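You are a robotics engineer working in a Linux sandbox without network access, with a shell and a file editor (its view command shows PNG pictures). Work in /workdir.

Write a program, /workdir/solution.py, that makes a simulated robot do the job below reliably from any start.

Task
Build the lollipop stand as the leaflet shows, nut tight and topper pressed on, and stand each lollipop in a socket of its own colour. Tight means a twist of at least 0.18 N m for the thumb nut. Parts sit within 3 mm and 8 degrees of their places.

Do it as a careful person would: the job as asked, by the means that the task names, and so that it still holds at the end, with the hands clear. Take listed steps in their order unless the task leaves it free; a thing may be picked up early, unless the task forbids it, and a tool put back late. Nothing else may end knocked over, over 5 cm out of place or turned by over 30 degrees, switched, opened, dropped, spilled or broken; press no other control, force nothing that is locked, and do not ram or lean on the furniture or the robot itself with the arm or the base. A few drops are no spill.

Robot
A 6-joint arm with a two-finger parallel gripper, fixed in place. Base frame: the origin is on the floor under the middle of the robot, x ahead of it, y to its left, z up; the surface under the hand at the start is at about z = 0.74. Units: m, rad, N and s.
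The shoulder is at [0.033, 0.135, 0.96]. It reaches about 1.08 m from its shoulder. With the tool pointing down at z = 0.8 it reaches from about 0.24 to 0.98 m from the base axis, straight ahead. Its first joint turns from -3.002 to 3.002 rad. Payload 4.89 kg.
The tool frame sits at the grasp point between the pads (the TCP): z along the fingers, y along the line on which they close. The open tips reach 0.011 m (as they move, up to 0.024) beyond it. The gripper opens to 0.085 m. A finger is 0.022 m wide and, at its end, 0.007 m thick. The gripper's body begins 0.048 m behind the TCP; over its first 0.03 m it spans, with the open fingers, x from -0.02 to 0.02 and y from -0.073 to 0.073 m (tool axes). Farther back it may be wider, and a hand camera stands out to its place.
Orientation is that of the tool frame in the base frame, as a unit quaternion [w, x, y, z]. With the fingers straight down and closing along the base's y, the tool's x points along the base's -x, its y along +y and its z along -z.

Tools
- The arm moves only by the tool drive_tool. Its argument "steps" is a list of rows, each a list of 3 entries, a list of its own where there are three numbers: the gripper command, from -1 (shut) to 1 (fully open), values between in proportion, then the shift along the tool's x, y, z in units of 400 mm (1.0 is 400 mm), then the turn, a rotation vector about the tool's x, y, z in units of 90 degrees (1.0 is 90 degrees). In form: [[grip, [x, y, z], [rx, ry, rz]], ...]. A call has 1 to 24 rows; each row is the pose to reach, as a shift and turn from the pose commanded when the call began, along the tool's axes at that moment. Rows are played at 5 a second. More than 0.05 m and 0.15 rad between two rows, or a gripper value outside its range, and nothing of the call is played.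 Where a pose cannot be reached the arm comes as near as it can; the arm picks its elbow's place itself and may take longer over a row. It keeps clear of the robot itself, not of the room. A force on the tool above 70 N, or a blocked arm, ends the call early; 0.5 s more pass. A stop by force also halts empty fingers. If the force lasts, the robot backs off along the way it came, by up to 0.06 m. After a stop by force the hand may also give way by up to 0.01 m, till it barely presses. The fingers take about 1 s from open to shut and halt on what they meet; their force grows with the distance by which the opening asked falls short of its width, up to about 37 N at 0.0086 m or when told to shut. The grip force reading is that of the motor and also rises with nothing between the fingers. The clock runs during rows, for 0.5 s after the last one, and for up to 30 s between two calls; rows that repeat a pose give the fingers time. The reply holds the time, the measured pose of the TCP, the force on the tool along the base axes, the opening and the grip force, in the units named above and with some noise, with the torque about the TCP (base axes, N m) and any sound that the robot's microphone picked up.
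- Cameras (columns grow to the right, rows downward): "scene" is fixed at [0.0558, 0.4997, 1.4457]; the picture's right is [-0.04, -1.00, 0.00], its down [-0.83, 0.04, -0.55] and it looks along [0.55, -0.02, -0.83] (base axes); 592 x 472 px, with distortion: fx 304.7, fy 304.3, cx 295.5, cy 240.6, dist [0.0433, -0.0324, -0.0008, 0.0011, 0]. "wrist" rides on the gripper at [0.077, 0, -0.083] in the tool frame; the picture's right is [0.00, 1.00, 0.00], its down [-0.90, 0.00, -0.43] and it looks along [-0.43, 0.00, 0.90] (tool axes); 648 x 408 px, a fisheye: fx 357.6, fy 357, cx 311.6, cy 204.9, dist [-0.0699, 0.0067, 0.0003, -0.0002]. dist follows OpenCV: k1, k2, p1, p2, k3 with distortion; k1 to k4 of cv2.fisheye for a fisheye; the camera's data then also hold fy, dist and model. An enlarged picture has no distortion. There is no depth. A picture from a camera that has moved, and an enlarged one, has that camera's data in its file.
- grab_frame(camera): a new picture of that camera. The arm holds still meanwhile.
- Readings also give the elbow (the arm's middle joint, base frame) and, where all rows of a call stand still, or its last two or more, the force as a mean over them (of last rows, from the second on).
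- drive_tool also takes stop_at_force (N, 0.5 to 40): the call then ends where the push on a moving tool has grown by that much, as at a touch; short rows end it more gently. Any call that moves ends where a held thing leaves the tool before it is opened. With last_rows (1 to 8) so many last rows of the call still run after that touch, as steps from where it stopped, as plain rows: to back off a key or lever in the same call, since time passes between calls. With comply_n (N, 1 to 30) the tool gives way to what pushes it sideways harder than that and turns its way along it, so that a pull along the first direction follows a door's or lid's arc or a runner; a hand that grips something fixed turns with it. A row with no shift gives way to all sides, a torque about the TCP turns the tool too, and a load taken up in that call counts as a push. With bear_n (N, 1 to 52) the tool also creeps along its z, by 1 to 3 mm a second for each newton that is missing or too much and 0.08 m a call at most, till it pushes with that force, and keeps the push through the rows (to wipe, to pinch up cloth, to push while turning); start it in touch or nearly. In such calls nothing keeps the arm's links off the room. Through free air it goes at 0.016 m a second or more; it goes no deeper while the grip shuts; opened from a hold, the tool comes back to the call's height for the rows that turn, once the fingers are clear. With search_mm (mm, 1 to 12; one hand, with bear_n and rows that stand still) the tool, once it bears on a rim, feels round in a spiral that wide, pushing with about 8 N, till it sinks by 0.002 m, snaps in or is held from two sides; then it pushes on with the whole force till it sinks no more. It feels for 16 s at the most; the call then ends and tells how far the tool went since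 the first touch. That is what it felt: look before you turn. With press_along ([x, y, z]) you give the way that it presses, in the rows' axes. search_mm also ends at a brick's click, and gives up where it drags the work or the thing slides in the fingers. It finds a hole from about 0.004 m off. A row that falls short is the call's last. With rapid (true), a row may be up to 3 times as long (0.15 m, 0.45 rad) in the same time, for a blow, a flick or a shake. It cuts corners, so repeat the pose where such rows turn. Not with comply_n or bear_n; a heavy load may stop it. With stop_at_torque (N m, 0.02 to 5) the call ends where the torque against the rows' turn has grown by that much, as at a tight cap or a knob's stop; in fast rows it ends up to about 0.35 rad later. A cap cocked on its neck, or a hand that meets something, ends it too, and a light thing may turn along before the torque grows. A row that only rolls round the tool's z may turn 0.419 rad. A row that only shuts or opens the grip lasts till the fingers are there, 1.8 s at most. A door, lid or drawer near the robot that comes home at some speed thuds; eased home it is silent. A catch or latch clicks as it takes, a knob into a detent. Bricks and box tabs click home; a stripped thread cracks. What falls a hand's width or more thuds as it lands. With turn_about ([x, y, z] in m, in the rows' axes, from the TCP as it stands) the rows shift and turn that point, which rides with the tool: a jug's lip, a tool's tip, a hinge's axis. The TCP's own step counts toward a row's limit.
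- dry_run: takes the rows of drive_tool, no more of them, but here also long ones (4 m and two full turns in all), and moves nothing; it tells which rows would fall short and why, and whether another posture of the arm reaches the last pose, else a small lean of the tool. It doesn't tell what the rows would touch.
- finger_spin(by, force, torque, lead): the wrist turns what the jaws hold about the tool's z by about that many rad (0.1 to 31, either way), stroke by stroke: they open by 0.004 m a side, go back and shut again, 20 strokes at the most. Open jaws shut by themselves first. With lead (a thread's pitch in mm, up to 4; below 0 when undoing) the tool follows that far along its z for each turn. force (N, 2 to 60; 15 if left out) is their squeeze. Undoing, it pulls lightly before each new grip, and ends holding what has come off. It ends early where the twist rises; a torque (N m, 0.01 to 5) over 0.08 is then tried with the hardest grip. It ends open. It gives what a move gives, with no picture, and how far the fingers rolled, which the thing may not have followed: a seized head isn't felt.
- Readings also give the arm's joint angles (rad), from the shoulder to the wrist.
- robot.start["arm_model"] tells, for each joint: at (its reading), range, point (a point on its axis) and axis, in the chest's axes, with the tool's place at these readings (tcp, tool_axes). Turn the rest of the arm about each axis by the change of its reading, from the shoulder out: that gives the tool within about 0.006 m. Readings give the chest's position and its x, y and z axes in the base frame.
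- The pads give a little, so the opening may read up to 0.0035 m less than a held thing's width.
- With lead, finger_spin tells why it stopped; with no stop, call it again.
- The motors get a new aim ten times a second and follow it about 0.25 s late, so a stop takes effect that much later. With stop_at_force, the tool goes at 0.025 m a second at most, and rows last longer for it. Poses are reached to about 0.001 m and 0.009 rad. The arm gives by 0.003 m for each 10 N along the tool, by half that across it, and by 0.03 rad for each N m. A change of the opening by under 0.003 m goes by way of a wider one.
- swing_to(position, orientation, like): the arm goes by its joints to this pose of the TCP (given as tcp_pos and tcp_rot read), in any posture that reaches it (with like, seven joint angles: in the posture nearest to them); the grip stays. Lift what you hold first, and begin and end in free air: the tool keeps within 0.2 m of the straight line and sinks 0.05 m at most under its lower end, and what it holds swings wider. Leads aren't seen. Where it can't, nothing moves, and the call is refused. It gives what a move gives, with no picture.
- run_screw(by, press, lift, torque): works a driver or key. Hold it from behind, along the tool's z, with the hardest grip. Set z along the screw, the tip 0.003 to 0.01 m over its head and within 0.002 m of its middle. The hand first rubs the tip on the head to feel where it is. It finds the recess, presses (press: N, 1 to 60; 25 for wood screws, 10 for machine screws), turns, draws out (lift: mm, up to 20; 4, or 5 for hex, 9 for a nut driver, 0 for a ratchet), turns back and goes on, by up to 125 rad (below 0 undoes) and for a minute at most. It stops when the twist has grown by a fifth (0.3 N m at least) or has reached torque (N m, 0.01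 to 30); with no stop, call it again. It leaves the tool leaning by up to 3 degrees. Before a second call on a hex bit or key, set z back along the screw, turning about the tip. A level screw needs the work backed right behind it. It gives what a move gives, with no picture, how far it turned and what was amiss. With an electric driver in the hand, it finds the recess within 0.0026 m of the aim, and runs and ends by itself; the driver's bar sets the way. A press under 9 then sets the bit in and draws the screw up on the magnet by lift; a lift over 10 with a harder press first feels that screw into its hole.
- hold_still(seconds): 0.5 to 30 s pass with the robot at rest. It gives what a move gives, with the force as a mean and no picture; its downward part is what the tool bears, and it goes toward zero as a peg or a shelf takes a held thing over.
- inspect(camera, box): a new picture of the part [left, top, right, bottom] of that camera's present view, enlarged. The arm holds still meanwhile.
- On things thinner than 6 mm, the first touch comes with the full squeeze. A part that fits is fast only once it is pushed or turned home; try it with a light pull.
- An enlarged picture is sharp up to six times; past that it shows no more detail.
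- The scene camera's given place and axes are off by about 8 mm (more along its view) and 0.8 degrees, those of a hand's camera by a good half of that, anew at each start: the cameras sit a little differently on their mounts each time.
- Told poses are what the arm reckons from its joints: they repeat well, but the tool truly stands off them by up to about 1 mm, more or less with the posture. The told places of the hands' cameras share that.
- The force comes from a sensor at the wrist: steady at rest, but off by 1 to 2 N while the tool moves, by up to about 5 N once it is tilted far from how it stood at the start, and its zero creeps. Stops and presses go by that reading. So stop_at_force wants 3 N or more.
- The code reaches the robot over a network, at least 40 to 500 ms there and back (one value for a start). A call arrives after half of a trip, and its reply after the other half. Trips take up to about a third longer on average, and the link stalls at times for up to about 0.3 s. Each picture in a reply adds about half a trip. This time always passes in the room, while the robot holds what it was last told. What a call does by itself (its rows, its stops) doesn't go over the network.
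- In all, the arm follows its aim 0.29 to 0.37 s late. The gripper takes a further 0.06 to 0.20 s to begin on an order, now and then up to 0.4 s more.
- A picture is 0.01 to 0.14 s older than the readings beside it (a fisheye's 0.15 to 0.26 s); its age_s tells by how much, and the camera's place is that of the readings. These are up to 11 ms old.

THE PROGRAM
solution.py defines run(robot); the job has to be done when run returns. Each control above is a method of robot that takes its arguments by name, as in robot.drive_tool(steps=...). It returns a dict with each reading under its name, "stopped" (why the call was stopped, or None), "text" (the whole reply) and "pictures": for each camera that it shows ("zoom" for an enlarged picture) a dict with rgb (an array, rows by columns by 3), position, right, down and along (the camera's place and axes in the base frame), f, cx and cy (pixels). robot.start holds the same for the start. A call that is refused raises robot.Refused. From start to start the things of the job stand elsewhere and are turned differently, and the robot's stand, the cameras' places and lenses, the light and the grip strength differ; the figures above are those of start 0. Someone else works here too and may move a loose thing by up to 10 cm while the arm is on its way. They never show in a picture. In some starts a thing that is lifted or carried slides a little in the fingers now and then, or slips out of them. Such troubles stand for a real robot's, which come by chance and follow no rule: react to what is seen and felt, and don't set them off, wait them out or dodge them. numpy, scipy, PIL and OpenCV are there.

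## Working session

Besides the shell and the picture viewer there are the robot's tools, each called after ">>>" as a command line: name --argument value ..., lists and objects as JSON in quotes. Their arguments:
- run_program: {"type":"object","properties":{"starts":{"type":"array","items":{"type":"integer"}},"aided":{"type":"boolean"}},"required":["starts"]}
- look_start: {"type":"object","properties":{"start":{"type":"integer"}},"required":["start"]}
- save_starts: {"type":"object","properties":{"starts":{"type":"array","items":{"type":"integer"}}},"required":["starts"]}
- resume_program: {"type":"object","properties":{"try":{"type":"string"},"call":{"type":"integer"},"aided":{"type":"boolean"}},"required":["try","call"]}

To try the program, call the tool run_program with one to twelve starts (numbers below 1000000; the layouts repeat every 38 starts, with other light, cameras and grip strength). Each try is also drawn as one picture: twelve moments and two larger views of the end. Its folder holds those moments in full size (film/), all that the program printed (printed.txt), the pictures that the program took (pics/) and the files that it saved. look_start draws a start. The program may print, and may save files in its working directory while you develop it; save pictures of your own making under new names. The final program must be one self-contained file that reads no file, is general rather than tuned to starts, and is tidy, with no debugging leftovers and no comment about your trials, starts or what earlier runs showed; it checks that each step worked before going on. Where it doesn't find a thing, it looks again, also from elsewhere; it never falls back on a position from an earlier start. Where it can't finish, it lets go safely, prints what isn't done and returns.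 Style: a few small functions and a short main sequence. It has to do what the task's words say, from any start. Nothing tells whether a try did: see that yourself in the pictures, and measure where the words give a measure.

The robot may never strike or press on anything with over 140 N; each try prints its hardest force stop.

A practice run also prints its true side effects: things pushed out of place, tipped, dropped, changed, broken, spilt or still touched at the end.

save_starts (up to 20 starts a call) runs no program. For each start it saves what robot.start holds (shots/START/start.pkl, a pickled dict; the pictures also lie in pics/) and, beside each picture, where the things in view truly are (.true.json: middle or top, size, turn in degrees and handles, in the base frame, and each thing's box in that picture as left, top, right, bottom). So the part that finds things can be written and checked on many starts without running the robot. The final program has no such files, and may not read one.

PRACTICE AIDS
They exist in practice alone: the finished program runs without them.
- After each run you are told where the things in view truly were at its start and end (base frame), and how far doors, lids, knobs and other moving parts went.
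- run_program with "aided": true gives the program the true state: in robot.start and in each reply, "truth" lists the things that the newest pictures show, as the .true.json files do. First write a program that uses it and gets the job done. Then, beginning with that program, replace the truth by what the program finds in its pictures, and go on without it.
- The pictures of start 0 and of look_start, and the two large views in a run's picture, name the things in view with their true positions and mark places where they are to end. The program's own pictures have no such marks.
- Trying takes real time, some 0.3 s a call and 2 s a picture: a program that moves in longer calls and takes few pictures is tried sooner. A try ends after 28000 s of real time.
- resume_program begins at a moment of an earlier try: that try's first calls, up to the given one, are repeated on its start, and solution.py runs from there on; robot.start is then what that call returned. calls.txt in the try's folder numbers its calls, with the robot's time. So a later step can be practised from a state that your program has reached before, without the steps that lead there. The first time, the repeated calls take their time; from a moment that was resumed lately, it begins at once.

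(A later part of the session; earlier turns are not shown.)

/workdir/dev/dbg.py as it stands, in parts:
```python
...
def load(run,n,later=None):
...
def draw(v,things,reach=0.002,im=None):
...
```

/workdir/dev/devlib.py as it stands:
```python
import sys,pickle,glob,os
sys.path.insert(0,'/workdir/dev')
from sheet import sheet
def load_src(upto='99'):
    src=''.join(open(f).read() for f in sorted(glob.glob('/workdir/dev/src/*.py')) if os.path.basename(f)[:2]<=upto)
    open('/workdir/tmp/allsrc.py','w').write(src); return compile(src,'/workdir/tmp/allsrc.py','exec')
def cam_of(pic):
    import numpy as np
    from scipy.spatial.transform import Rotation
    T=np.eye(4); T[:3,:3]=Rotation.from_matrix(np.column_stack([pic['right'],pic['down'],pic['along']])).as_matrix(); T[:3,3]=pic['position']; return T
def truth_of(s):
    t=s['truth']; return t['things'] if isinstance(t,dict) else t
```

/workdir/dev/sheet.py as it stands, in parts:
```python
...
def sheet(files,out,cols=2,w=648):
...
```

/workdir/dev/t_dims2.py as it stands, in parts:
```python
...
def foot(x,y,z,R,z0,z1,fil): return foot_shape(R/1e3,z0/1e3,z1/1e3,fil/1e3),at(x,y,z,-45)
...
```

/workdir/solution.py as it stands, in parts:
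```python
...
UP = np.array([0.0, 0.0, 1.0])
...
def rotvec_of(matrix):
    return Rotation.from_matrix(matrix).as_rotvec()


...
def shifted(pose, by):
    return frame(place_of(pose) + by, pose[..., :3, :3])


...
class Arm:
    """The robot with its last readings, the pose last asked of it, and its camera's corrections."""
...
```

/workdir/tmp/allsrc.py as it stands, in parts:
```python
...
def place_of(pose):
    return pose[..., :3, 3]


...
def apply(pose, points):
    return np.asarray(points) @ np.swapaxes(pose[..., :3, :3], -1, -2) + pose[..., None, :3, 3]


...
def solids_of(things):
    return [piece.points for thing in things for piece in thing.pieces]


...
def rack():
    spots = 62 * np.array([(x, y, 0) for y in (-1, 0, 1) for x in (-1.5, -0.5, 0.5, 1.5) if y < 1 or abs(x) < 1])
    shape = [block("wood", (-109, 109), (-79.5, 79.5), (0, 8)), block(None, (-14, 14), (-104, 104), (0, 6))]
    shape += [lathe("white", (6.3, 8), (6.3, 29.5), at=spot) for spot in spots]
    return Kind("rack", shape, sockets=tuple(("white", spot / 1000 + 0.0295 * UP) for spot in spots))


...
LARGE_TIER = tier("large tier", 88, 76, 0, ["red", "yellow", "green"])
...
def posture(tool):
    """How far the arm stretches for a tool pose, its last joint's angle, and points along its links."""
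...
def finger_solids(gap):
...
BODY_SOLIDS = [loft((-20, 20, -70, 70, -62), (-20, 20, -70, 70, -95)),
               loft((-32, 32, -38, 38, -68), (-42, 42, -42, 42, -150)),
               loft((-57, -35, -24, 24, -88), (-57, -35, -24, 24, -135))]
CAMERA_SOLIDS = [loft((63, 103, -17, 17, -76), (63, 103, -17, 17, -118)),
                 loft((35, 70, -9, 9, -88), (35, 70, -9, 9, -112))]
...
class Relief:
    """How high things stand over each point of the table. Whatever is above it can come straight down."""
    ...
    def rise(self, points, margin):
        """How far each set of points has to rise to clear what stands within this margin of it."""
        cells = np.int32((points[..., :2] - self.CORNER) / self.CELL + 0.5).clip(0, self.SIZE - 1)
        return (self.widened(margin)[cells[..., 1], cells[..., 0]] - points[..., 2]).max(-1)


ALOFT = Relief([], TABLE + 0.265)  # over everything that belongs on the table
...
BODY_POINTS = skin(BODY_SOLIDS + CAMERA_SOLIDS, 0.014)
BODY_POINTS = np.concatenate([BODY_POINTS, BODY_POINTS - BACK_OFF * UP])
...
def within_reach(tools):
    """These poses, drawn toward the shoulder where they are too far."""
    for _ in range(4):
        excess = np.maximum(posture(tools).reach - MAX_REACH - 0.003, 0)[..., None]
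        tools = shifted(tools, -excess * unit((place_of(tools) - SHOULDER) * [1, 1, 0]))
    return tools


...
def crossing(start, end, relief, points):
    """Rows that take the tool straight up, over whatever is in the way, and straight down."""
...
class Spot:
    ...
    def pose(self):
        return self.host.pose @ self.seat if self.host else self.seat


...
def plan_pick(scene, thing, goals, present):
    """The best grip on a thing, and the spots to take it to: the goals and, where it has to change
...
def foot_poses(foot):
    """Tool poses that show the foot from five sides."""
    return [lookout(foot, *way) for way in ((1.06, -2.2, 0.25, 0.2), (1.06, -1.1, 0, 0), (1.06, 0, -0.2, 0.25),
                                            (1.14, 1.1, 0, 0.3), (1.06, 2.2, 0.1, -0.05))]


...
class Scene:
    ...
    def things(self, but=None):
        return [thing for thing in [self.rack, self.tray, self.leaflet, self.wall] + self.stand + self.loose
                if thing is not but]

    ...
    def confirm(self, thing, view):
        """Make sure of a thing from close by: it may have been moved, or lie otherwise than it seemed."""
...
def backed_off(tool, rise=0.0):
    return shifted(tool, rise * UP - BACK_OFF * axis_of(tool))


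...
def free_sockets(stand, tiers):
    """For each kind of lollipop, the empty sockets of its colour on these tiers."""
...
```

View /workdir/tmp/a.png

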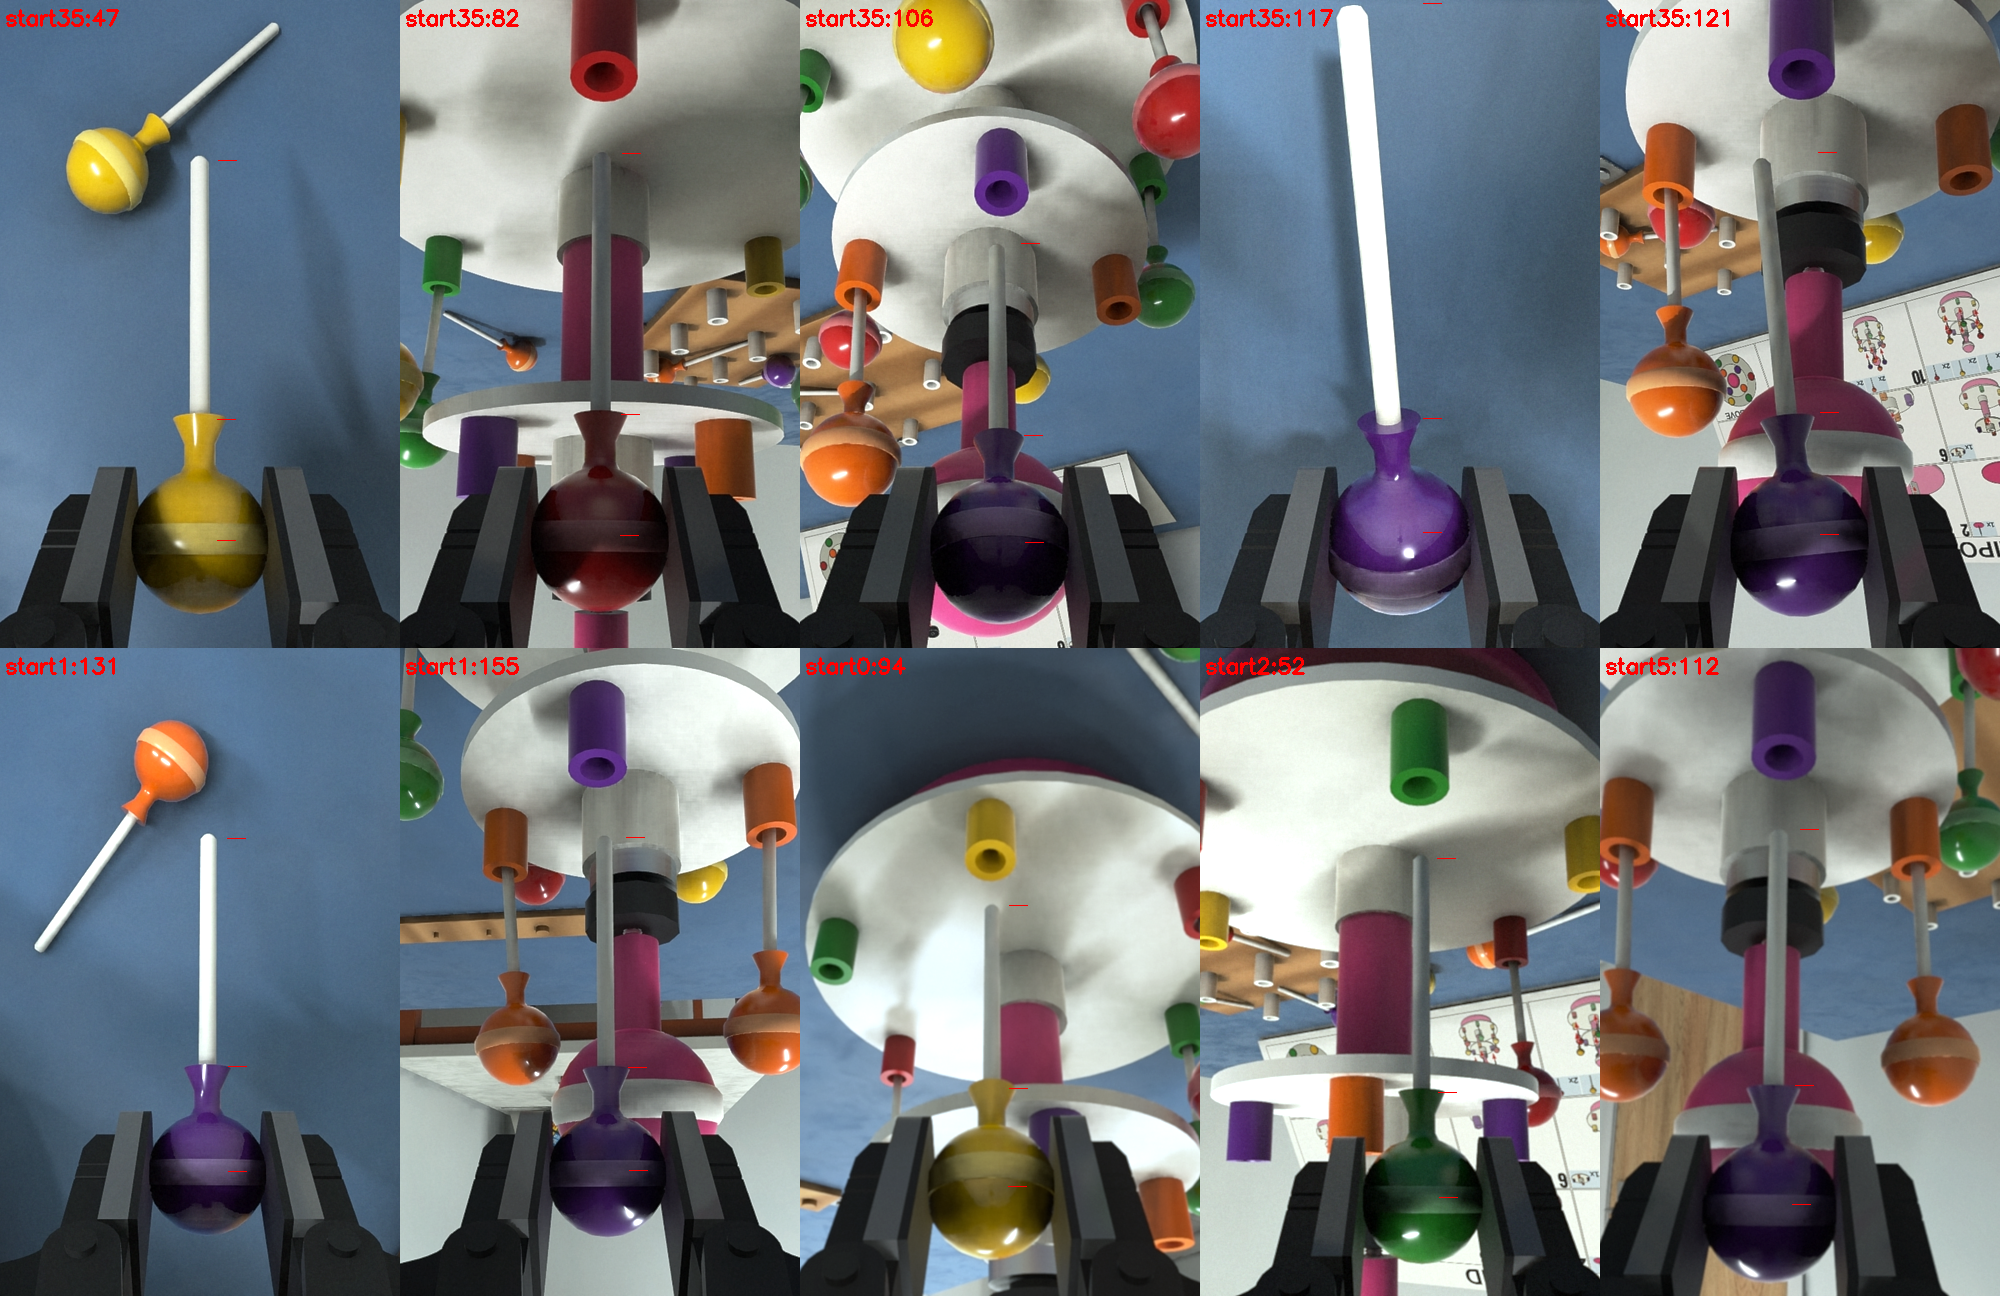

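```bash
cd /workdir; sed -n '222,245p;346,372p' runs/015_start35/log.txt | cut -c1-230; echo; grep -n "PICK yellow" runs/015_start1/log.txt | head -4; grep -nE '!!|\?\?|END|heard' runs/015_start1/log.txt | cut -c1-160 | head -24
```

```text
[ 407 1083.2] PICK purple lollipop [779. 318. 757.] tilt 85 goals 2
[ 411 1098.7]   #114 confirm purple lollipop s 0.95 moved [-3.1  1.3  2.2] tilt 86
[ 413 1102.6]   #115 confirm purple lollipop s 0.90 moved [-0.4  0.6 -0.6] tilt 85
[ 414 1105.3]    grasp cost 12.2 gap 41 lean [90.  0.] tool tilt 6
[ 418 1113.2]   #116 hold s [0.78] grip [ 1.9  0.3 12.7] lean [88.8 -0.2] tip moved [ 1.5  0.6 -1.9] w 25.5
[ 420 1116.8]   #117 hold s [0.83] grip [-3.  -0.8 26.9] lean [105.1  -3.1] tip moved [-7.8 -5.2 -8.5] w 25.5
[ 420 1116.8]   ?? HOLD CHANGED purple lollipop [-7.8 -5.2 -8.5] #117
[ 422 1121.2]    lower on table short -0.5 raised 0.0 side [ 0.7 -0.2] purple lollipop
[ 427 1128.9]   #118 confirm purple lollipop s 0.82 moved [ 0.7 -9.1  0. ] tilt 83
[ 427 1128.9]   #118 left purple lollipop at halt
[ 427 1128.9] PICK purple lollipop [644.  68. 754.] tilt 81 goals 2
[ 429 1133.0]   #119 confirm purple lollipop s 0.97 moved [-0.4  0.5  0.5] tilt 82
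[ 430 1135.0]    grasp cost 3.8 gap 45 lean [50.  0.] tool tilt 32
[ 434 1143.0]   #120 hold s [0.94, 0.94] grip [-0.7 -0.1 15. ] lean [50.1 -0.3] tip moved [ 0.4 -0.4  0.2] w 25.5
[ 437 1149.8]   #121 hold s [0.88, 0.85] grip [-1.6 -0.1 14. ] lean [51.  -5.9] tip moved [-0.5 -7.8 -2.2] w 25.5
[ 437 1149.8]   ?? HOLD CHANGED purple lollipop [-0.5 -7.8 -2.2] #121
[ 437 1149.8]        host small tier [-0.8 -0.3 -0.4] turn [0. 0. 0.] s [0.9]
[ 439 1154.6]     drive_tool STOP stopped in row 9  F [-3.3, 0.6, 0.7] z 0.9811 w 0.0255
[ 439 1154.6]   ?? MISSED small tier short 16.7 raised 0.0 side [-1.  -0.8] purple lollipop
[ 442 1157.3]   #122 hold s [0.87, 0.88] grip [-1.7 -0.3 13.7] lean [49.4 -6. ] tip moved [-1.5 -0.4  1.4] w 25.5
[ 442 1157.3]        host small tier [ 0.2 -0.2  0.4] turn [0.  0.  0.1] s [0.94]
[ 444 1163.5]    lower on small tier short -0.4 raised 0.0 side [0.  0.3] purple lollipop
[ 447 1167.0]   #123 shows_at purple lollipop True [0.6]
[ 447 1167.0]   #123 left purple lollipop at goal
[ 975 2172.3] !! TROUBLE the purple lollipop is not in sight
[ 976 2174.3] !! TROUBLE there is no way to grip the orange lollipop
[ 988 2199.4]   #383 find_stand [0.86, 0.91, 0.76] [(array([ 0.1,  0. , -0.2]), 0.1), (array([ 0.1,  0. , -0.2]), 0.1), (array([ 0.1,  0.1, -0.1]), 0.2)]
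[ 988 2199.4]   #383 shows_at yellow lollipop True [0.86, 0.5, 0.92, 0.89, 1.0]
[ 988 2199.4]   #383 shows_at green lollipop True [0.0, 0.76, 0.69, 0.68, 0.4]
[ 988 2199.4]   #383 shows_at red lollipop True [0.73, 0.62, 0.6, 0.0, 0.69]
[ 988 2199.4]   #383 shows_at green lollipop True [0.8, 0.43, 0.84, 0.9, 0.86]
[ 988 2199.4]   #383 shows_at red lollipop True [0.25, 0.94, 1.0, 0.95, 0.92]
[ 988 2199.4]   #383 shows_at yellow lollipop True [0.67, 0.7, 0.64, 0.83, 0.22]
[ 988 2199.4]   #383 shows_at orange lollipop True [0.64, 0.82, 0.71, 0.41, 0.78]
[ 988 2199.4]   #383 shows_at purple lollipop True [0.83, 0.88, 0.72, 0.66, 0.75]
[ 988 2199.4]   #383 shows_at orange lollipop False [0.0, 0.12, 0.0, 0.0, 0.0]
[ 990 2205.8]   #384 observe: gone [] new [('orange lollipop', array([735., 231., 753.]), 1.0)]
[ 990 2205.8] !! TROUBLE there is no way to grip the orange lollipop
[1002 2230.0]   #389 find_stand [0.86, 0.92, 0.75] [(array([-0.1,  0. ,  0.1]), -0.0), (array([-0.1,  0. ,  0.2]), 0.0), (array([-0.1,  0. ,  0.1]), -0.0)]
[1002 2230.0]   #389 shows_at yellow lollipop True [0.82, 0.49, 0.92, 0.93, 0.99]
[1002 2230.0]   #389 shows_at green lollipop True [0.0, 0.73, 0.69, 0.66, 0.4]
[1002 2230.0]   #389 shows_at red lollipop True [0.75, 0.67, 0.61, 0.0, 0.68]
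[1002 2230.0]   #389 shows_at green lollipop True [0.78, 0.42, 0.84, 0.9, 0.89]
[1002 2230.0]   #389 shows_at red lollipop True [0.28, 0.94, 1.0, 0.96, 0.93]
[1002 2230.0]   #389 shows_at yellow lollipop True [0.67, 0.68, 0.64, 0.78, 0.21]
[1002 2230.0]   #389 shows_at orange lollipop True [0.58, 0.82, 0.71, 0.37, 0.78]
[1002 2230.0]   #389 shows_at purple lollipop True [0.83, 0.87, 0.71, 0.64, 0.75]
[1002 2230.0]   #389 shows_at orange lollipop False [0.0, 0.12, 0.0, 0.0, 0.0]
[1004 2236.2]   #390 observe: gone [] new [('orange lollipop', array([735., 231., 753.]), 0.97)]
[1004 2236.2] !! TROUBLE there is no way to grip the orange lollipop
[1016 2260.6]   #395 find_stand [0.86, 0.91, 0.71] [(array([ 0. , -0. , -0.1]), 0.0), (array([ 0. , -0.1, -0. ]), 0.1), (array([ 0. ,  0. , -0.1]), -0.0)]

103:[ 193  658.0] PICK yellow lollipop [527. 632. 753.] tilt 82 goals 2
129:[ 236  764.7] PICK yellow lollipop [858. 406. 753.] tilt 81 goals 1
140:[ 252  807.3] PICK yellow lollipop [859. 405. 753.] tilt 80 goals 1
151:[ 268  849.7] PICK yellow lollipop [859. 405. 753.] tilt 79 goals 1
79:[ 160  582.3]     drive_tool   ['heard: snap'] F [-0.7, -1.1, 2.6] z 0.9873 w 0.0476
122:[ 223  731.8] !! TROUBLE there is no way to grip the red lollipop
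133:[ 241  783.5] !! TROUBLE something is in the way of the fingers at the yellow lollipop
144:[ 257  826.0] !! TROUBLE something is in the way of the fingers at the yellow lollipop
155:[ 273  868.2] !! TROUBLE something is in the way of the fingers at the yellow lollipop
166:[ 289  911.4] !! TROUBLE something is in the way of the fingers at the yellow lollipop
177:[ 305  954.4] !! TROUBLE something is in the way of the fingers at the yellow lollipop
188:[ 321  997.9] !! TROUBLE something is in the way of the fingers at the yellow lollipop
199:[ 337 1040.7] !! TROUBLE something is in the way of the fingers at the yellow lollipop
210:[ 353 1083.3] !! TROUBLE something is in the way of the fingers at the yellow lollipop
221:[ 369 1126.2] !! TROUBLE something is in the way of the fingers at the yellow lollipop
232:[ 385 1169.5] !! TROUBLE something is in the way of the fingers at the yellow lollipop
233:[ 385 1169.5] !! TROUBLE something is in the way of the fingers at the yellow lollipop
247:[ 408 1227.0]   ?? HOLD CHANGED purple lollipop [ 13.1   0.4 -23.4] #131
248:[ 408 1227.0] !! TROUBLE the purple lollipop does not go into its place
296:[ 500 1449.4]   ?? HOLD CHANGED purple lollipop [ 3.8 -0.4 -6.3] #155
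299:[ 502 1454.4]   ?? MISSED small tier short 19.5 raised 0.0 side [ 0.1 -0. ] purple lollipop
301:[ 505 1457.2]   ?? HOLD CHANGED purple lollipop [-4.3  0.6  5.1] #156
320:[ 525 1508.0] !! TROUBLE something is in the way of the fingers at the yellow lollipop
335:[ 541 1549.6] !! TROUBLE something is in the way of the fingers at the yellow lollipop
350:[ 557 1591.4] !! TROUBLE something is in the way of the fingers at the yellow lollipop
365:[ 573 1633.3] !! TROUBLE something is in the way of the fingers at the yellow lollipop
380:[ 589 1675.3] !! TROUBLE something is in the way of the fingers at the yellow lollipop
395:[ 605 1717.9] !! TROUBLE something is in the way of the fingers at the yellow lollipop
```

```bash
cd /workdir; grep -n "farther" -B22 -A8 runs/015_start2/log.txt | cut -c1-200 | head -70; grep -n -A3 -E "^ *(17[5-9]|18[0-9]) " runs/015_start2/calls.txt | cut -c1-250 | head -40
```

```text
71-[ 151  476.7]   #45 shows_at topper True [0.74]
72-[ 151  476.7]   #45 left topper at goal
73-[ 151  476.7] PICK red lollipop [601.  70. 753.] tilt 81 goals 2
74-[ 154  484.9]   #46 confirm red lollipop s 0.96 moved [-1.  -0.6  0. ] tilt 82
75-[ 155  486.4]    grasp cost 3.8 gap 45 lean [30. -0.] tool tilt 52
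76-[ 159  493.3]   #47 hold s [0.97, 0.95] grip [-3.5 -0.3 17.4] lean [31.1 -0. ] tip moved [0.2 0.2 1.1] w 25.6
77-[ 161  498.2]   #48 hold s [0.87, 0.86] grip [-3.1 -0.2 16.9] lean [30.9  0. ] tip moved [ 0.3  0.2 -0.4] w 25.6
78-[ 161  498.2]        host large tier [ 0.3 -0.5 -0.7] turn [ 0.  -0.  -0.1] s [0.99]
79-[ 163  503.6]    lower on large tier short -0.4 raised 0.0 side [ 0.5 -0.3] red lollipop
80-[ 166  506.5]   #49 shows_at red lollipop True [0.55]
81-[ 166  506.5]   #49 left red lollipop at goal
82-[ 166  506.5] PICK green lollipop [456. 119. 753.] tilt 83 goals 2
83-[ 168  512.4]   #50 confirm green lollipop s 0.97 moved [-0.5 -0.   0.3] tilt 82
84-[ 169  513.9]    grasp cost 4.0 gap 45 lean [50. -0.] tool tilt 31
85-[ 173  520.8]   #51 hold s [0.9, 0.92] grip [-2.9 -0.7 17.7] lean [51.7  0.1] tip moved [-0.2 -0.5  0.9] w 25.6
86-[ 176  528.4]   #52 hold s [0.92, 0.88] grip [-1.6  0.1 15.8] lean [58.1  0.1] tip moved [ 6.5  0.7 -9.3] w 25.6
87-[ 176  528.4]   ?? HOLD CHANGED green lollipop [ 6.5  0.7 -9.3] #52
88-[ 176  528.4]        host large tier [-0.5  0.8  0.1] turn [-0.1  0.1  0.1] s [0.89]
89-[ 178  533.7]    lower on large tier short -0.6 raised 0.0 side [0.2 1. ] green lollipop
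90-[ 179  535.2]     drive_tool   ['heard: thud, thud'] F [2.1, -2.6, -1.8] z 0.8721 w 0.0452
91-[ 181  536.6]   #53 shows_at green lollipop False [0.0]
92-[ 181  536.6] !! TROUBLE the green lollipop did not stay where it was put
93:[ 184  539.2] !! TROUBLE row 1 steps farther than a row can; nothing moved
94-[ 185  540.1] !! TROUBLE the arm fell short
95-[ 186  541.0] !! TROUBLE the arm fell short
96-[ 187  541.8] !! TROUBLE the arm fell short
97-[ 188  542.7] !! TROUBLE the arm fell short
98-[ 189  543.5] !! TROUBLE the arm fell short
99-[ 190  544.3] !! TROUBLE the arm fell short
100-[ 191  545.2] !! TROUBLE the arm fell short
101-[ 192  546.0] !! TROUBLE the arm fell short
175:175 528.4 s drive_tool
176:176 528.4 s inspect
177:177 529.9 s drive_tool
178:178 533.7 s drive_tool
179:179 535.2 s drive_tool
180:180 536.6 s drive_tool
181:181 536.6 s inspect
182:182 538.0 s drive_tool
183:183 539.2 s drive_tool
184:184 540.1 s drive_tool
185:185 541.0 s drive_tool
186:186 541.8 s drive_tool
187:187 542.7 s drive_tool
188:188 543.5 s drive_tool
189:189 544.3 s drive_tool
190-190 545.2 s drive_tool
191-191 546.0 s drive_tool
192-192 546.9 s drive_tool
```

```bash
cd /workdir/dev; cat > t_x.py <<'EOF'
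from dbg import *
arm,sc,v=load('015_start2',53)
np.set_printoptions(precision=3)
print(arm.pose, sc.foot.pose[:3,3])
a=within_reach(backed_off(arm.aim,0.03))
rows=np.array([arm.pose,a]+crossing(a,foot_poses(place_of(sc.foot.pose))[0],ALOFT,arm.points))
P=posture(rows)
for i,r in enumerate(rows): print(i,r[:3,3],r[:3,2],'reach %.3f span %.3f roll %.2f'%(P.reach[i],P.span[i],P.roll[i]))
EOF
python3 t_x.py | head -50; cat t_reach.py | head -30; ls
```

```text
[[-0.521 -0.15   0.841  0.337]
 [-0.08   0.989  0.127  0.302]
 [-0.85  -0.001 -0.527  0.925]
 [ 0.     0.     0.     1.   ]] [0.448 0.306 0.74 ]
0 [0.337 0.302 0.925] [ 0.841  0.127 -0.527] reach 0.186 span 0.186 roll 0.39
1 [0.316 0.299 0.969] [ 0.841  0.127 -0.527] reach 0.185 span 0.175 roll 0.43
2 [0.316 0.299 1.003] [ 0.841  0.127 -0.527] reach 0.198 span 0.175 roll 0.43
3 [0.316 0.299 1.038] [ 0.841  0.127 -0.527] reach 0.217 span 0.175 roll 0.43
4 [0.316 0.299 1.073] [ 0.841  0.127 -0.527] reach 0.239 span 0.175 roll 0.43
5 [0.32  0.297 1.073] [ 0.821  0.13  -0.556] reach 0.243 span 0.172 roll 0.30
6 [0.324 0.295 1.073] [ 0.799  0.133 -0.587] reach 0.248 span 0.170 roll 0.17
7 [0.327 0.293 1.073] [ 0.775  0.136 -0.617] reach 0.253 span 0.168 roll 0.04
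8 [0.331 0.291 1.069] [ 0.749  0.139 -0.647] reach 0.256 span 0.167 roll -0.10
9 [0.335 0.288 1.064] [ 0.721  0.142 -0.678] reach 0.259 span 0.166 roll -0.23
10 [0.339 0.286 1.063] [ 0.691  0.145 -0.708] reach 0.266 span 0.166 roll -0.37
11 [0.343 0.284 1.063] [ 0.659  0.147 -0.737] reach 0.273 span 0.167 roll -0.50
12 [0.347 0.281 1.063] [ 0.625  0.149 -0.766] reach 0.282 span 0.168 roll -0.64
13 [0.351 0.279 1.063] [ 0.59   0.151 -0.793] reach 0.291 span 0.170 roll -0.78
14 [0.355 0.276 1.063] [ 0.552  0.153 -0.82 ] reach 0.300 span 0.173 roll -0.92
15 [0.359 0.273 1.063] [ 0.514  0.154 -0.844] reach 0.310 span 0.177 roll -1.06
16 [0.363 0.271 1.063] [ 0.474  0.155 -0.867] reach 0.319 span 0.181 roll -1.21
17 [0.367 0.268 1.062] [ 0.434  0.156 -0.887] reach 0.329 span 0.187 roll -1.35
18 [0.371 0.265 1.061] [ 0.393  0.156 -0.906] reach 0.338 span 0.193 roll -1.49
19 [0.375 0.263 1.06 ] [ 0.353  0.156 -0.923] reach 0.348 span 0.200 roll -1.63
20 [0.378 0.26  1.06 ] [ 0.312  0.156 -0.937] reach 0.358 span 0.207 roll -1.78
21 [0.382 0.257 1.06 ] [ 0.272  0.155 -0.95 ] reach 0.368 span 0.214 roll -1.92
22 [0.386 0.254 1.06 ] [ 0.233  0.154 -0.96 ] reach 0.378 span 0.222 roll -2.06
23 [0.389 0.251 1.06 ] [ 0.194  0.153 -0.969] reach 0.388 span 0.231 roll -2.20
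24 [0.389 0.251 1.06 ] [ 0.194  0.153 -0.969] reach 0.388 span 0.231 roll -2.20
from dbg import *
import json
rows=[]
for s in range(38):
    foot=[t for f in glob.glob(f'/workdir/shots/{s}/pics/*.true.json') for t in json.load(open(f))['things'] if t['name']=='stand foot']
    if not foot: print(s,'no foot'); continue
    f=foot[0]; P=frame([*f['centre'][:2],TABLE],turn(np.radians(f['yaw'])*UP))
    stand=[Thing(FOOT,P)]+[Thing(k,shifted(P,h*UP)) for k,h in STACK.items()]
    out=[]; placed=[]
    for tier in stand:
        socks=[(Spot(frame(m-SOCKET_DEPTH*UP),tier,SOCKET_DEPTH),c) for c,m in tier.kind.sockets]
        pops=[Thing(LOLLIPOPS[c],sp.pose) for sp,c in socks]
        for (sp,c),me in zip(socks,pops):
            rel=Relief(solids_of(stand+placed+[p for p in pops if p is not me]))
            cost=cost_of_spot(rel,me.kind,sp)[:,0][:len(LEANS)]
            ok=[f"{np.degrees(l):.0f}" for l,x in zip(LEANS,cost) if x<np.inf]
            out.append(f"{cost[4:].min():.0f}({ok[0]}-{ok[-1]})" if ok else "INF")
        placed+=pops
    print(s,f"r={apart(P[:3,3],0):.2f}",*out)
build.sh
colors.py
dbg.py
devlib.py
edit.py
lg.sh
ortho_scene.py
p2.py
probe_head.py
probe_kin.py
probe_lib.py
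sheet.py
src
t_cal.py
t_cal2.py
t_cmd.py
t_conv.py
t_det.py
t_dims.py
t_dims2.py
t_foot.py
t_hand.py
t_hold.py
t_plan.py
t_post.py
t_raw.py
t_reach.py
t_sight.py
t_tip2.py
t_tipall.py
t_tips.py
t_x.py
x_debug.py
x_survey.py
```

```bash
cd /workdir; sed -n '120,150p' runs/015_start1/log.txt | cut -c1-200; cd dev; python3 dbg.py 015_start1 $(grep -A3 -n "236  764.7" ../runs/015_start1/log.txt | grep -o '#[0-9]*' | tr -d '#' | head -2) 75
```

```text
[ 223  731.8]   #65 shows_at green lollipop True [1.0]
[ 223  731.8]   #65 left green lollipop at goal
[ 223  731.8] !! TROUBLE there is no way to grip the red lollipop
[ 236  764.7]   #70 find_stand [0.81, 0.93, 0.79] [(array([ 0.5,  1.2, -0.3]), 0.1), (array([ 0.7,  1.2, -0.6]), -0.0), (array([-0. ,  1. , -0.1]), 0.3)]
[ 236  764.7]   #70 shows_at red lollipop True [0.0, 0.95, 1.0, 0.98, 1.0]
[ 236  764.7]   #70 shows_at green lollipop True [0.72, 0.8, 0.88, 0.87, 0.79]
[ 236  764.7]   #70 shows_at yellow lollipop True [0.87, 0.94, 0.98, 0.95, 1.0]
[ 236  764.7]   #70 shows_at green lollipop True [1.0, 1.0, 0.99, 1.0, 0.25]
[ 236  764.7]   #70 shows_at red lollipop True [0.48, 0.3, 0.21, 0.0, 0.09]
[ 236  764.7] PICK yellow lollipop [858. 406. 753.] tilt 81 goals 1
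[ 239  777.3]   #71 confirm yellow lollipop s 0.96 moved [ 1.6 -0.4  0. ] tilt 81
[ 240  780.1]    grasp cost 12.0 gap 45 lean [80. -0.] tool tilt 10
[ 241  783.5]     drive_tool STOP stopped in row 12  F [-0.3, 0.1, -0.1] z 0.7895 w 0.0448
[ 241  783.5] !! TROUBLE something is in the way of the fingers at the yellow lollipop
[ 252  807.3]   #76 find_stand [0.85, 0.93, 0.81] [(array([-0. ,  0.1, -0. ]), 0.0), (array([ 0.1,  0.1, -0.1]), 0.1), (array([0. , 0.1, 0. ]), -0.0)]
[ 252  807.3]   #76 shows_at red lollipop True [0.0, 0.96, 1.0, 1.0, 1.0]
[ 252  807.3]   #76 shows_at green lollipop True [0.71, 0.81, 0.87, 0.9, 0.79]
[ 252  807.3]   #76 shows_at yellow lollipop True [0.9, 0.93, 0.95, 0.97, 1.0]
[ 252  807.3]   #76 shows_at green lollipop True [1.0, 0.98, 0.99, 1.0, 0.25]
[ 252  807.3]   #76 shows_at red lollipop True [0.47, 0.3, 0.22, 0.0, 0.1]
[ 252  807.3] PICK yellow lollipop [859. 405. 753.] tilt 80 goals 1
[ 255  819.5]   #77 confirm yellow lollipop s 0.96 moved [0.1 0.  0. ] tilt 80
[ 256  822.5]    grasp cost 12.1 gap 45 lean [80. -0.] tool tilt 10
[ 257  826.0]     drive_tool STOP stopped in row 13  F [-1.0, 0.1, -0.5] z 0.7898 w 0.0448
[ 257  826.0] !! TROUBLE something is in the way of the fingers at the yellow lollipop
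[ 268  849.7]   #82 find_stand [0.85, 0.93, 0.81] [(array([-0.1,  0. ,  0. ]), 0.0), (array([-0.1,  0. , -0.1]), -0.0), (array([-0.1,  0. ,  0. ]), 0.0)]
[ 268  849.7]   #82 shows_at red lollipop True [0.0, 0.95, 0.99, 1.0, 1.0]
[ 268  849.7]   #82 shows_at green lollipop True [0.71, 0.79, 0.87, 0.91, 0.8]
[ 268  849.7]   #82 shows_at yellow lollipop True [0.9, 0.92, 0.95, 0.92, 1.0]
[ 268  849.7]   #82 shows_at green lollipop True [1.0, 0.98, 1.0, 1.0, 0.25]
[ 268  849.7]   #82 shows_at red lollipop True [0.48, 0.33, 0.21, 0.0, 0.1]
```

View /workdir/tmp/a.png

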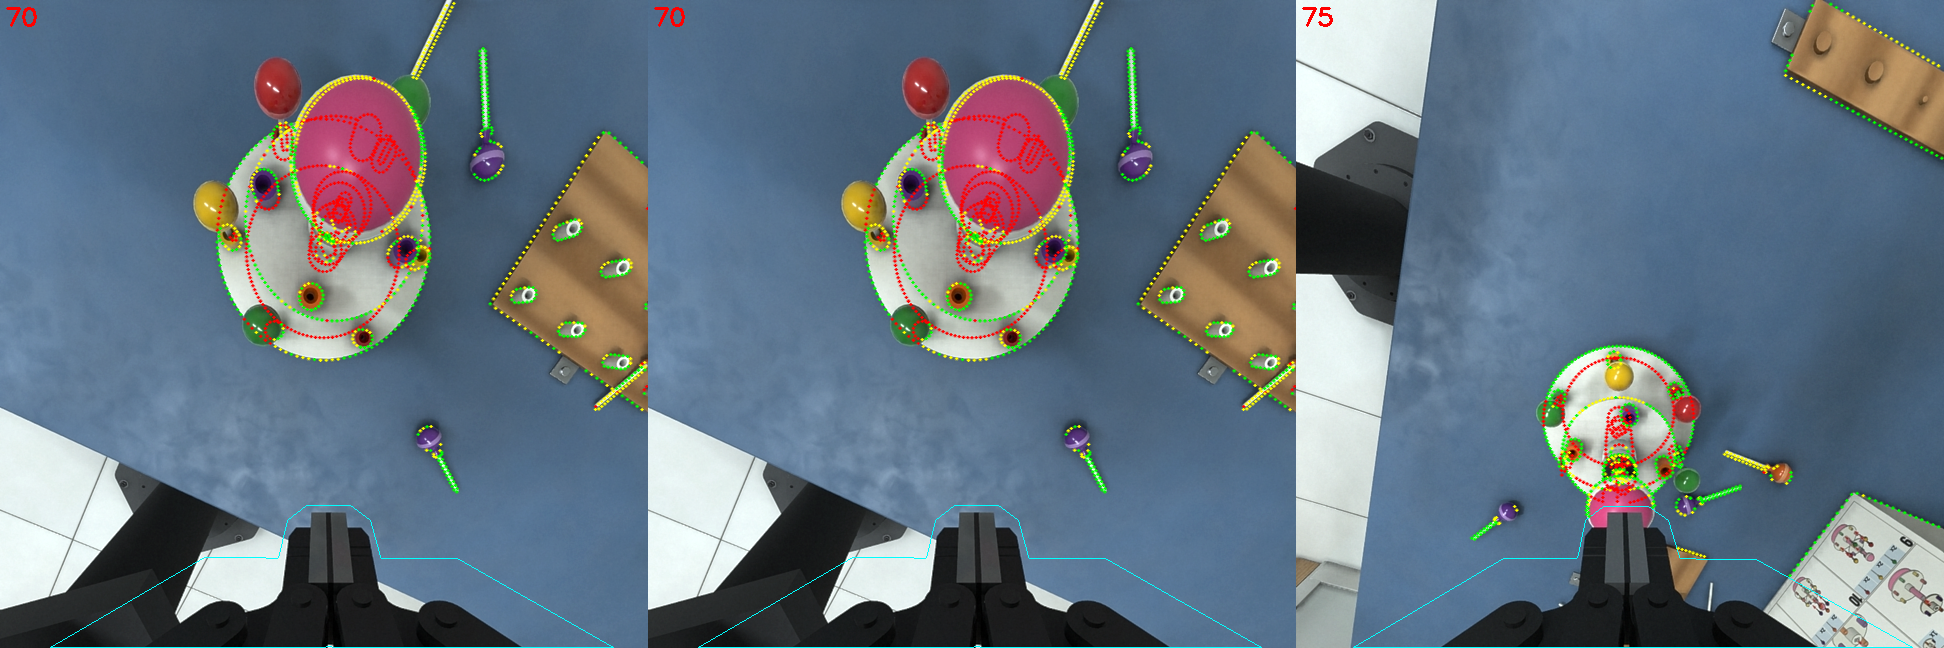

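```bash
cd /workdir/dev; cat > t_x.py <<'EOF'
from dbg import *
arm,sc,v=load('015_start1',71)
t=[t for t in sc.loose if t.kind.name.startswith('yellow')][0]
sc.confirm(t,v)
tier=[x for x in sc.stand if x.kind is LARGE_TIER][0]
grip,spots=plan_pick(sc,t,free_sockets(sc.stand,[tier])[t.kind],arm.pose)
np.set_printoptions(precision=3); print(grip, posture(grip.tool))
im=draw(v,sc.things())
rel=Relief(solids_of(sc.things(but=t)))
print(rel.rise(apply(grip.tool,BODY_POINTS),0.008), rel.rise(posture(grip.tool).links,0.07))
print('leaflet',sc.leaflet.pose, 'rack',sc.rack.pose)
# top view
top=np.full((648,648,3),255,'u1')
def px(p): return np.int32(np.c_[324-(p[:,1]-0.4)*1500,324-(p[:,0]-0.85)*1500])
for th in sc.things(but=sc.wall):
    for pc in th.pieces: cv2.polylines(top,[cv2.convexHull(px(pc.points))],True,(0,0,0),1)
for s in finger_solids(grip.gap)+BODY_SOLIDS+CAMERA_SOLIDS: cv2.polylines(top,[cv2.convexHull(px(apply(grip.tool,s.reshape(-1,3))))],True,(0,0,255),1)
for q in px(posture(grip.tool).links): cv2.circle(top,tuple(q),int(0.05*1500),(255,0,0),1)
ims=[im,top]
for n in (6,7): ims.append(draw(load('015_start1',n,71)[2],sc.things()))
sheet(ims,'/workdir/tmp/a.png',2,648)
EOF
python3 t_x.py; grep -h -i "leaflet" -A12 ../shots/1/pics/000_scene.true.json | head -30 | tr -d ' \n' | cut -c1-600
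```

```text
Grip(cost=np.float64(12.034120274091778), tool=array([[ 0.081, -0.982,  0.171,  0.857],
       [-0.997, -0.08 ,  0.014,  0.405],
       [-0.   , -0.172, -0.985,  0.768],
       [ 0.   ,  0.   ,  0.   ,  1.   ]]), gap=np.float64(0.045)) Posture(reach=array(0.747), span=np.float64(0.746714594941472), roll=np.float64(-1.3241243231360245), links=array([[0.824, 0.402, 0.957],
       [0.816, 0.402, 1.007],
       [0.723, 0.37 , 0.99 ],
       [0.766, 0.243, 0.99 ],
       [0.698, 0.219, 1.02 ],
       [0.629, 0.196, 1.05 ],
       [0.561, 0.172, 1.08 ],
       [0.492, 0.149, 1.11 ],
       [0.424, 0.125, 1.14 ],
       [0.38 , 0.252, 1.14 ]]))
-0.01272972142026596 -0.20949072912501965
leaflet [[ 0.685  0.729  0.     0.839]
 [-0.729  0.685 -0.     0.497]
 [-0.     0.     1.     0.74 ]
 [ 0.     0.     0.     1.   ]] rack [[ 0.71   0.704  0.     0.735]
 [-0.704  0.71   0.     0.298]
 [ 0.    -0.     1.     0.74 ]
 [ 0.     0.     0.     1.   ]]
```

View /workdir/tmp/a.png

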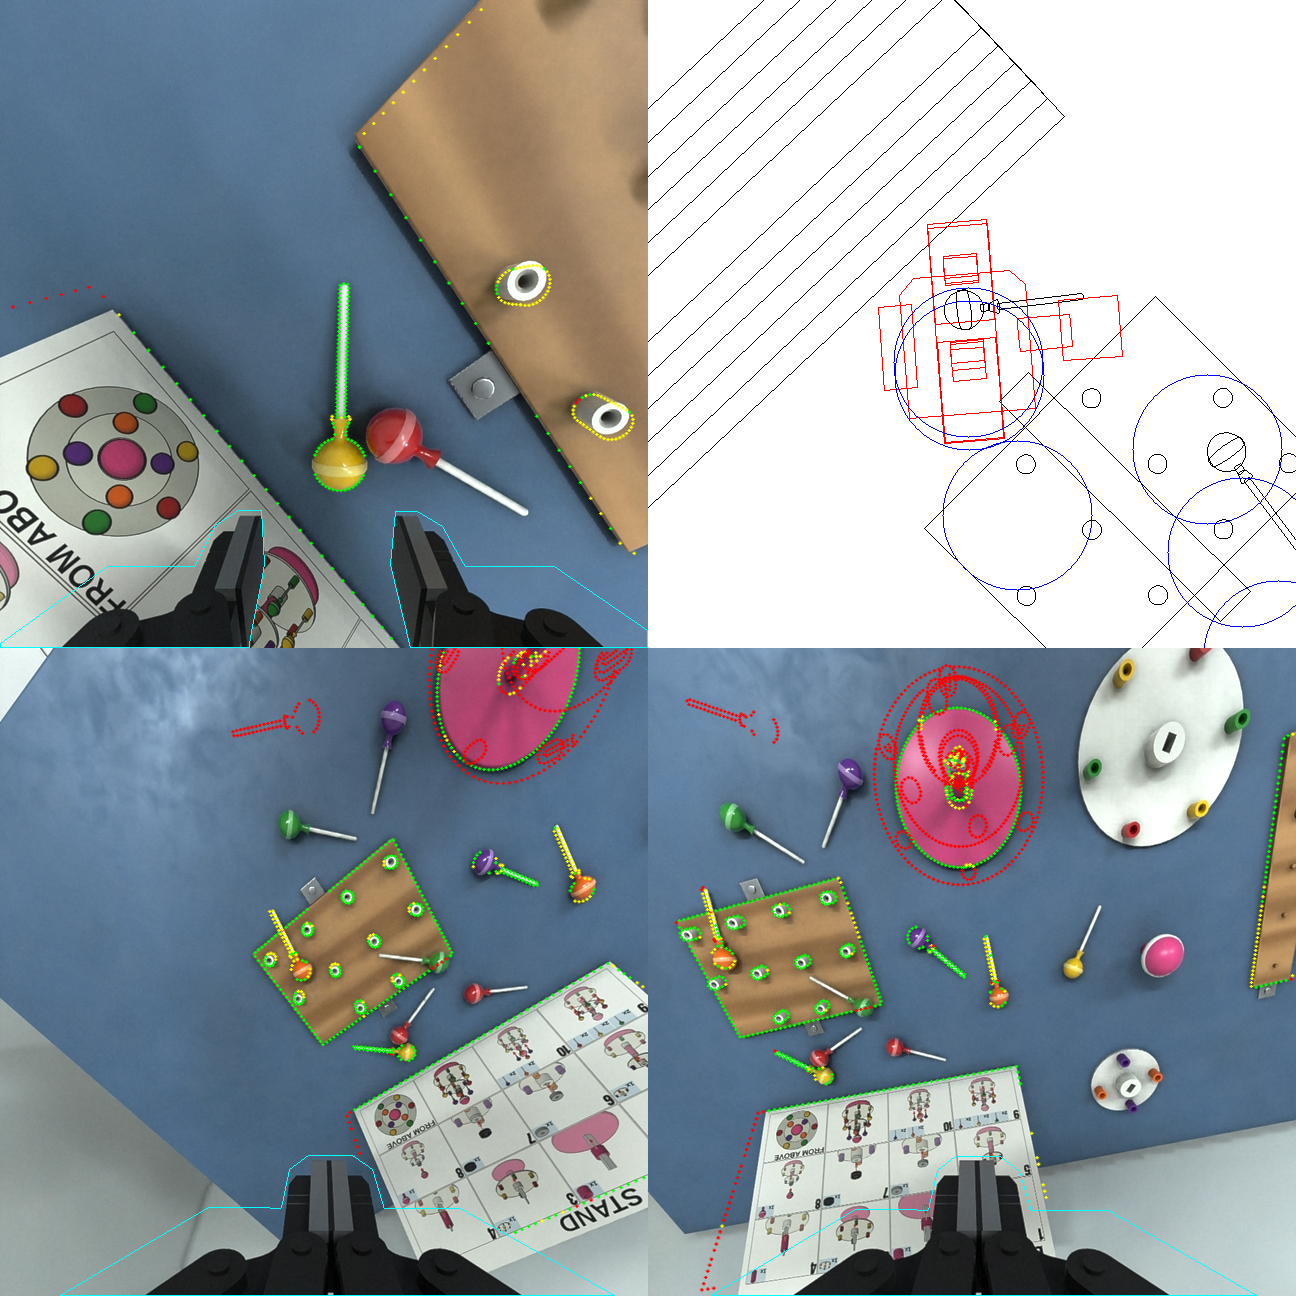

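```bash
cd /workdir/dev; cat build.sh; cat > x_probe.py <<'EOF'

def run(robot):
    arm = Arm(robot)
    log = open("log.txt", "w", buffering=1)
    def rows_to(poses):
        return [[1, (place_of(r) / 0.4).tolist(), (rotvec_of(r[:3, :3]) / (np.pi / 2)).tolist()] for r in inv(arm.aim) @ np.array(poses)]
    print(robot.start.get("text"), file=log)
    a = arm.aim
    ups = [shifted(a, h * UP) for h in (0.03, 0.06, 0.09, 0.12)]
    r = robot.dry_run(steps=rows_to(ups)); print("DRY", r, file=log)
    r = robot.drive_tool(steps=rows_to(ups)); r.pop("pictures", 0); print("DRIVE", r, file=log)
    for k in range(2):
        r = robot.drive_tool(steps=[[1, [0, 0, 0], [0, 0, 0]]] * 2); r.pop("pictures", 0); print("STILL", r["text"], file=log)
    r = robot.drive_tool(steps=[[1, [0, 0, 0.05], [0, 0, 0]]] * 2); r.pop("pictures", 0); print("FWD", r["text"], file=log)
EOF
./build.sh dev/x_probe.py 2>&1 || (cd ..; dev/build.sh dev/x_probe.py); tail -5 ../solution.py
```

```text
#!/bin/bash
# usage: build.sh [extra files appended]  -> /workdir/solution.py
cd /workdir; cat dev/src/*.py "$@" > solution.py; python3 -m py_compile solution.py && wc -l solution.py
1621 solution.py
    r = robot.dry_run(steps=rows_to(ups)); print("DRY", r, file=log)
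    r = robot.drive_tool(steps=rows_to(ups)); r.pop("pictures", 0); print("DRIVE", r, file=log)
    for k in range(2):
        r = robot.drive_tool(steps=[[1, [0, 0, 0], [0, 0, 0]]] * 2); r.pop("pictures", 0); print("STILL", r["text"], file=log)
    r = robot.drive_tool(steps=[[1, [0, 0, 0.05], [0, 0, 0]]] * 2); r.pop("pictures", 0); print("FWD", r["text"], file=log)
```

>>> resume_program --try "015_start2" --call 182

```text
start 2: the program ran to its end; ended at 543 s after 5 calls; force stops 0; side effects: none; picture: runs/016_start2/film.png
truly, at the start (base frame, m): stand foot middle [0.449, 0.306, 0.837], turned 63.0 degrees; large tier middle [0.249, 0.492, 0.755], turned -72.0 degrees; small tier middle [0.431, 0.654, 0.755], turned 158.0 degrees; short sleeve middle [0.078, 0.553, 0.751], turned 127.0 degrees; long sleeve middle [0.175, 0.756, 0.753], turned 45.0 degrees; collar middle [0.507, 0.574, 0.744], turned 155.0 degrees; lollipop middle [0.633, 0.078, 0.748], turned -72.0 degrees; lollipop middle [0.638, 0.341, 0.752], turned 121.0 degrees; lollipop middle [0.475, 0.146, 0.748], turned -34.0 degrees; lollipop middle [0.595, 0.237, 0.756], turned -56.0 degrees; lollipop middle [0.603, 0.626, 0.748], turned 12.0 degrees; lollipop middle [0.723, 0.203, 0.756], turned -51.0 degrees; lollipop middle [0.739, 0.287, 0.752], turned 134.0 degrees; lollipop middle [0.571, 0.416, 0.748], turned 40.0 degrees; lollipop middle [0.514, 0.488, 0.748], turned 167.0 degrees; lollipop middle [0.823, 0.124, 0.748], turned -162.0 degrees
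truly, at the end (base frame, m): stand foot middle [0.449, 0.305, 0.837], turned 63.0 degrees; large tier middle [0.449, 0.305, 0.795], turned -122.0 degrees; small tier middle [0.449, 0.305, 0.884], turned 58.0 degrees; long sleeve middle [0.448, 0.305, 0.84], turned -47.0 degrees; collar middle [0.449, 0.306, 0.903], turned 131.0 degrees; lollipop middle [0.487, 0.372, 0.832], turned -7.0 degrees; lollipop middle [0.638, 0.341, 0.752], turned 121.0 degrees; lollipop middle [0.595, 0.237, 0.756], turned -56.0 degrees; lollipop middle [0.603, 0.626, 0.748], turned 12.0 degrees; lollipop middle [0.723, 0.203, 0.756], turned -51.0 degrees; lollipop middle [0.739, 0.287, 0.752], turned 134.0 degrees; lollipop middle [0.571, 0.416, 0.748], turned 40.0 degrees; lollipop middle [0.514, 0.488, 0.748], turned 167.0 degrees; lollipop middle [0.823, 0.124, 0.748], turned -162.0 degrees; thumb nut middle [0.449, 0.305, 0.914], turned -48.0 degrees; ball topper middle [0.449, 0.305, 0.963], turned -9.0 degrees
```

```bash
cd /workdir; cut -c1-900 runs/016_start2/log.txt | grep -vE "^(wrist_torque|chest|contact_force|width|gripper_force|clock)" | head -70
```

```text
tcp_pos: [0.3163, 0.2991, 0.9681]
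tcp_rot: [0.485, -0.066, 0.871, 0.036]
joint angles: [0.864, 0.079, 0.0, 2.693, 3.655, 2.161, 0.428]
elbow: [0.0759, 0.03, 1.384]
joints allow a turn about the tool's z of: [2.618, -3.491]
DRY {'stopped': None, 'text': "would fall short: row 4 (row 4: the arm would meet the robot's body; short by 0.026 m and 0.0 rad; no clear posture reaches the last pose from here; it does with the tool turned by [-0.14, -0.017, -0.227] rad about the base axes)", 'would fall short': "row 4 (row 4: the arm would meet the robot's body; short by 0.026 m and 0.0 rad; no clear posture reaches the last pose from here; it does with the tool turned by [-0.14, -0.017, -0.227] rad about the base axes)", 'pictures': {}}
DRIVE {'stopped': None, 'text': "clock: 539.5\ntcp_pos: [0.3162, 0.2994, 1.0623]\ntcp_rot: [0.485, -0.066, 0.871, 0.036]\ncontact_force: [2.2, -2.7, -1.9]\nwrist_torque: [0.18, -0.05, 0.39]\nwidth: 0.0852\ngripper_force: 0.1\njoint angles: [0.866, -0.295, 0.0, 2.571, 3.159, 2.162, 0.428]\nelbow: [-0.0251, -0.0899, 1.3671]\nout of reach, approached as far as the arm can: row 4 (row 4: the arm would meet the robot's body; short by 0.026 m and 0.0 rad)\njoints allow a turn about the tool's z of: [2.618, -3.491]\nchest position: [0.0001, -0.0, 0.9601]\nchest axes: [[1.0, 0.0, 0.0], [0.0, 1.0, 0.0], [0.0, 0.0, 1.0]]", 'clock': 539.5, 'tcp_pos': [0.3162, 0.2994, 1.0623], 'tcp_rot': [0.485, -0.066, 0.871, 0.036], 'contact_force': [2.2, -2.7, -1.9], 'wrist_torque': [0.18, -0.05, 0.39], 'width': 0.0852, 'gripper_force': 0.1, 'joint angles': [0.866, -0.295, 0.0, 2.571, 3.159, 2.162, 0.428], 'elbow
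STILL clock: 540.5
tcp_pos: [0.3163, 0.2994, 1.0621]
tcp_rot: [0.485, -0.066, 0.871, 0.036]
mean force: [2.09, -2.33, -2.1]
joint angles: [0.866, -0.293, 0.0, 2.571, 3.161, 2.162, 0.428]
elbow: [-0.025, -0.0891, 1.3671]
joints allow a turn about the tool's z of: [2.618, -3.491]
STILL clock: 541.6
tcp_pos: [0.3163, 0.2994, 1.0621]
tcp_rot: [0.485, -0.066, 0.871, 0.036]
mean force: [2.25, -2.29, -2.32]
joint angles: [0.866, -0.293, 0.0, 2.571, 3.161, 2.162, 0.428]
elbow: [-0.025, -0.0891, 1.3671]
joints allow a turn about the tool's z of: [2.618, -3.491]
FWD clock: 542.6
tcp_pos: [0.3341, 0.3018, 1.0515]
tcp_rot: [0.485, -0.066, 0.871, 0.036]
joint angles: [0.817, -0.23, 0.0, 2.573, 3.245, 2.124, 0.393]
elbow: [-0.0119, -0.066, 1.3739]
joints allow a turn about the tool's z of: [2.618, -3.316]
```

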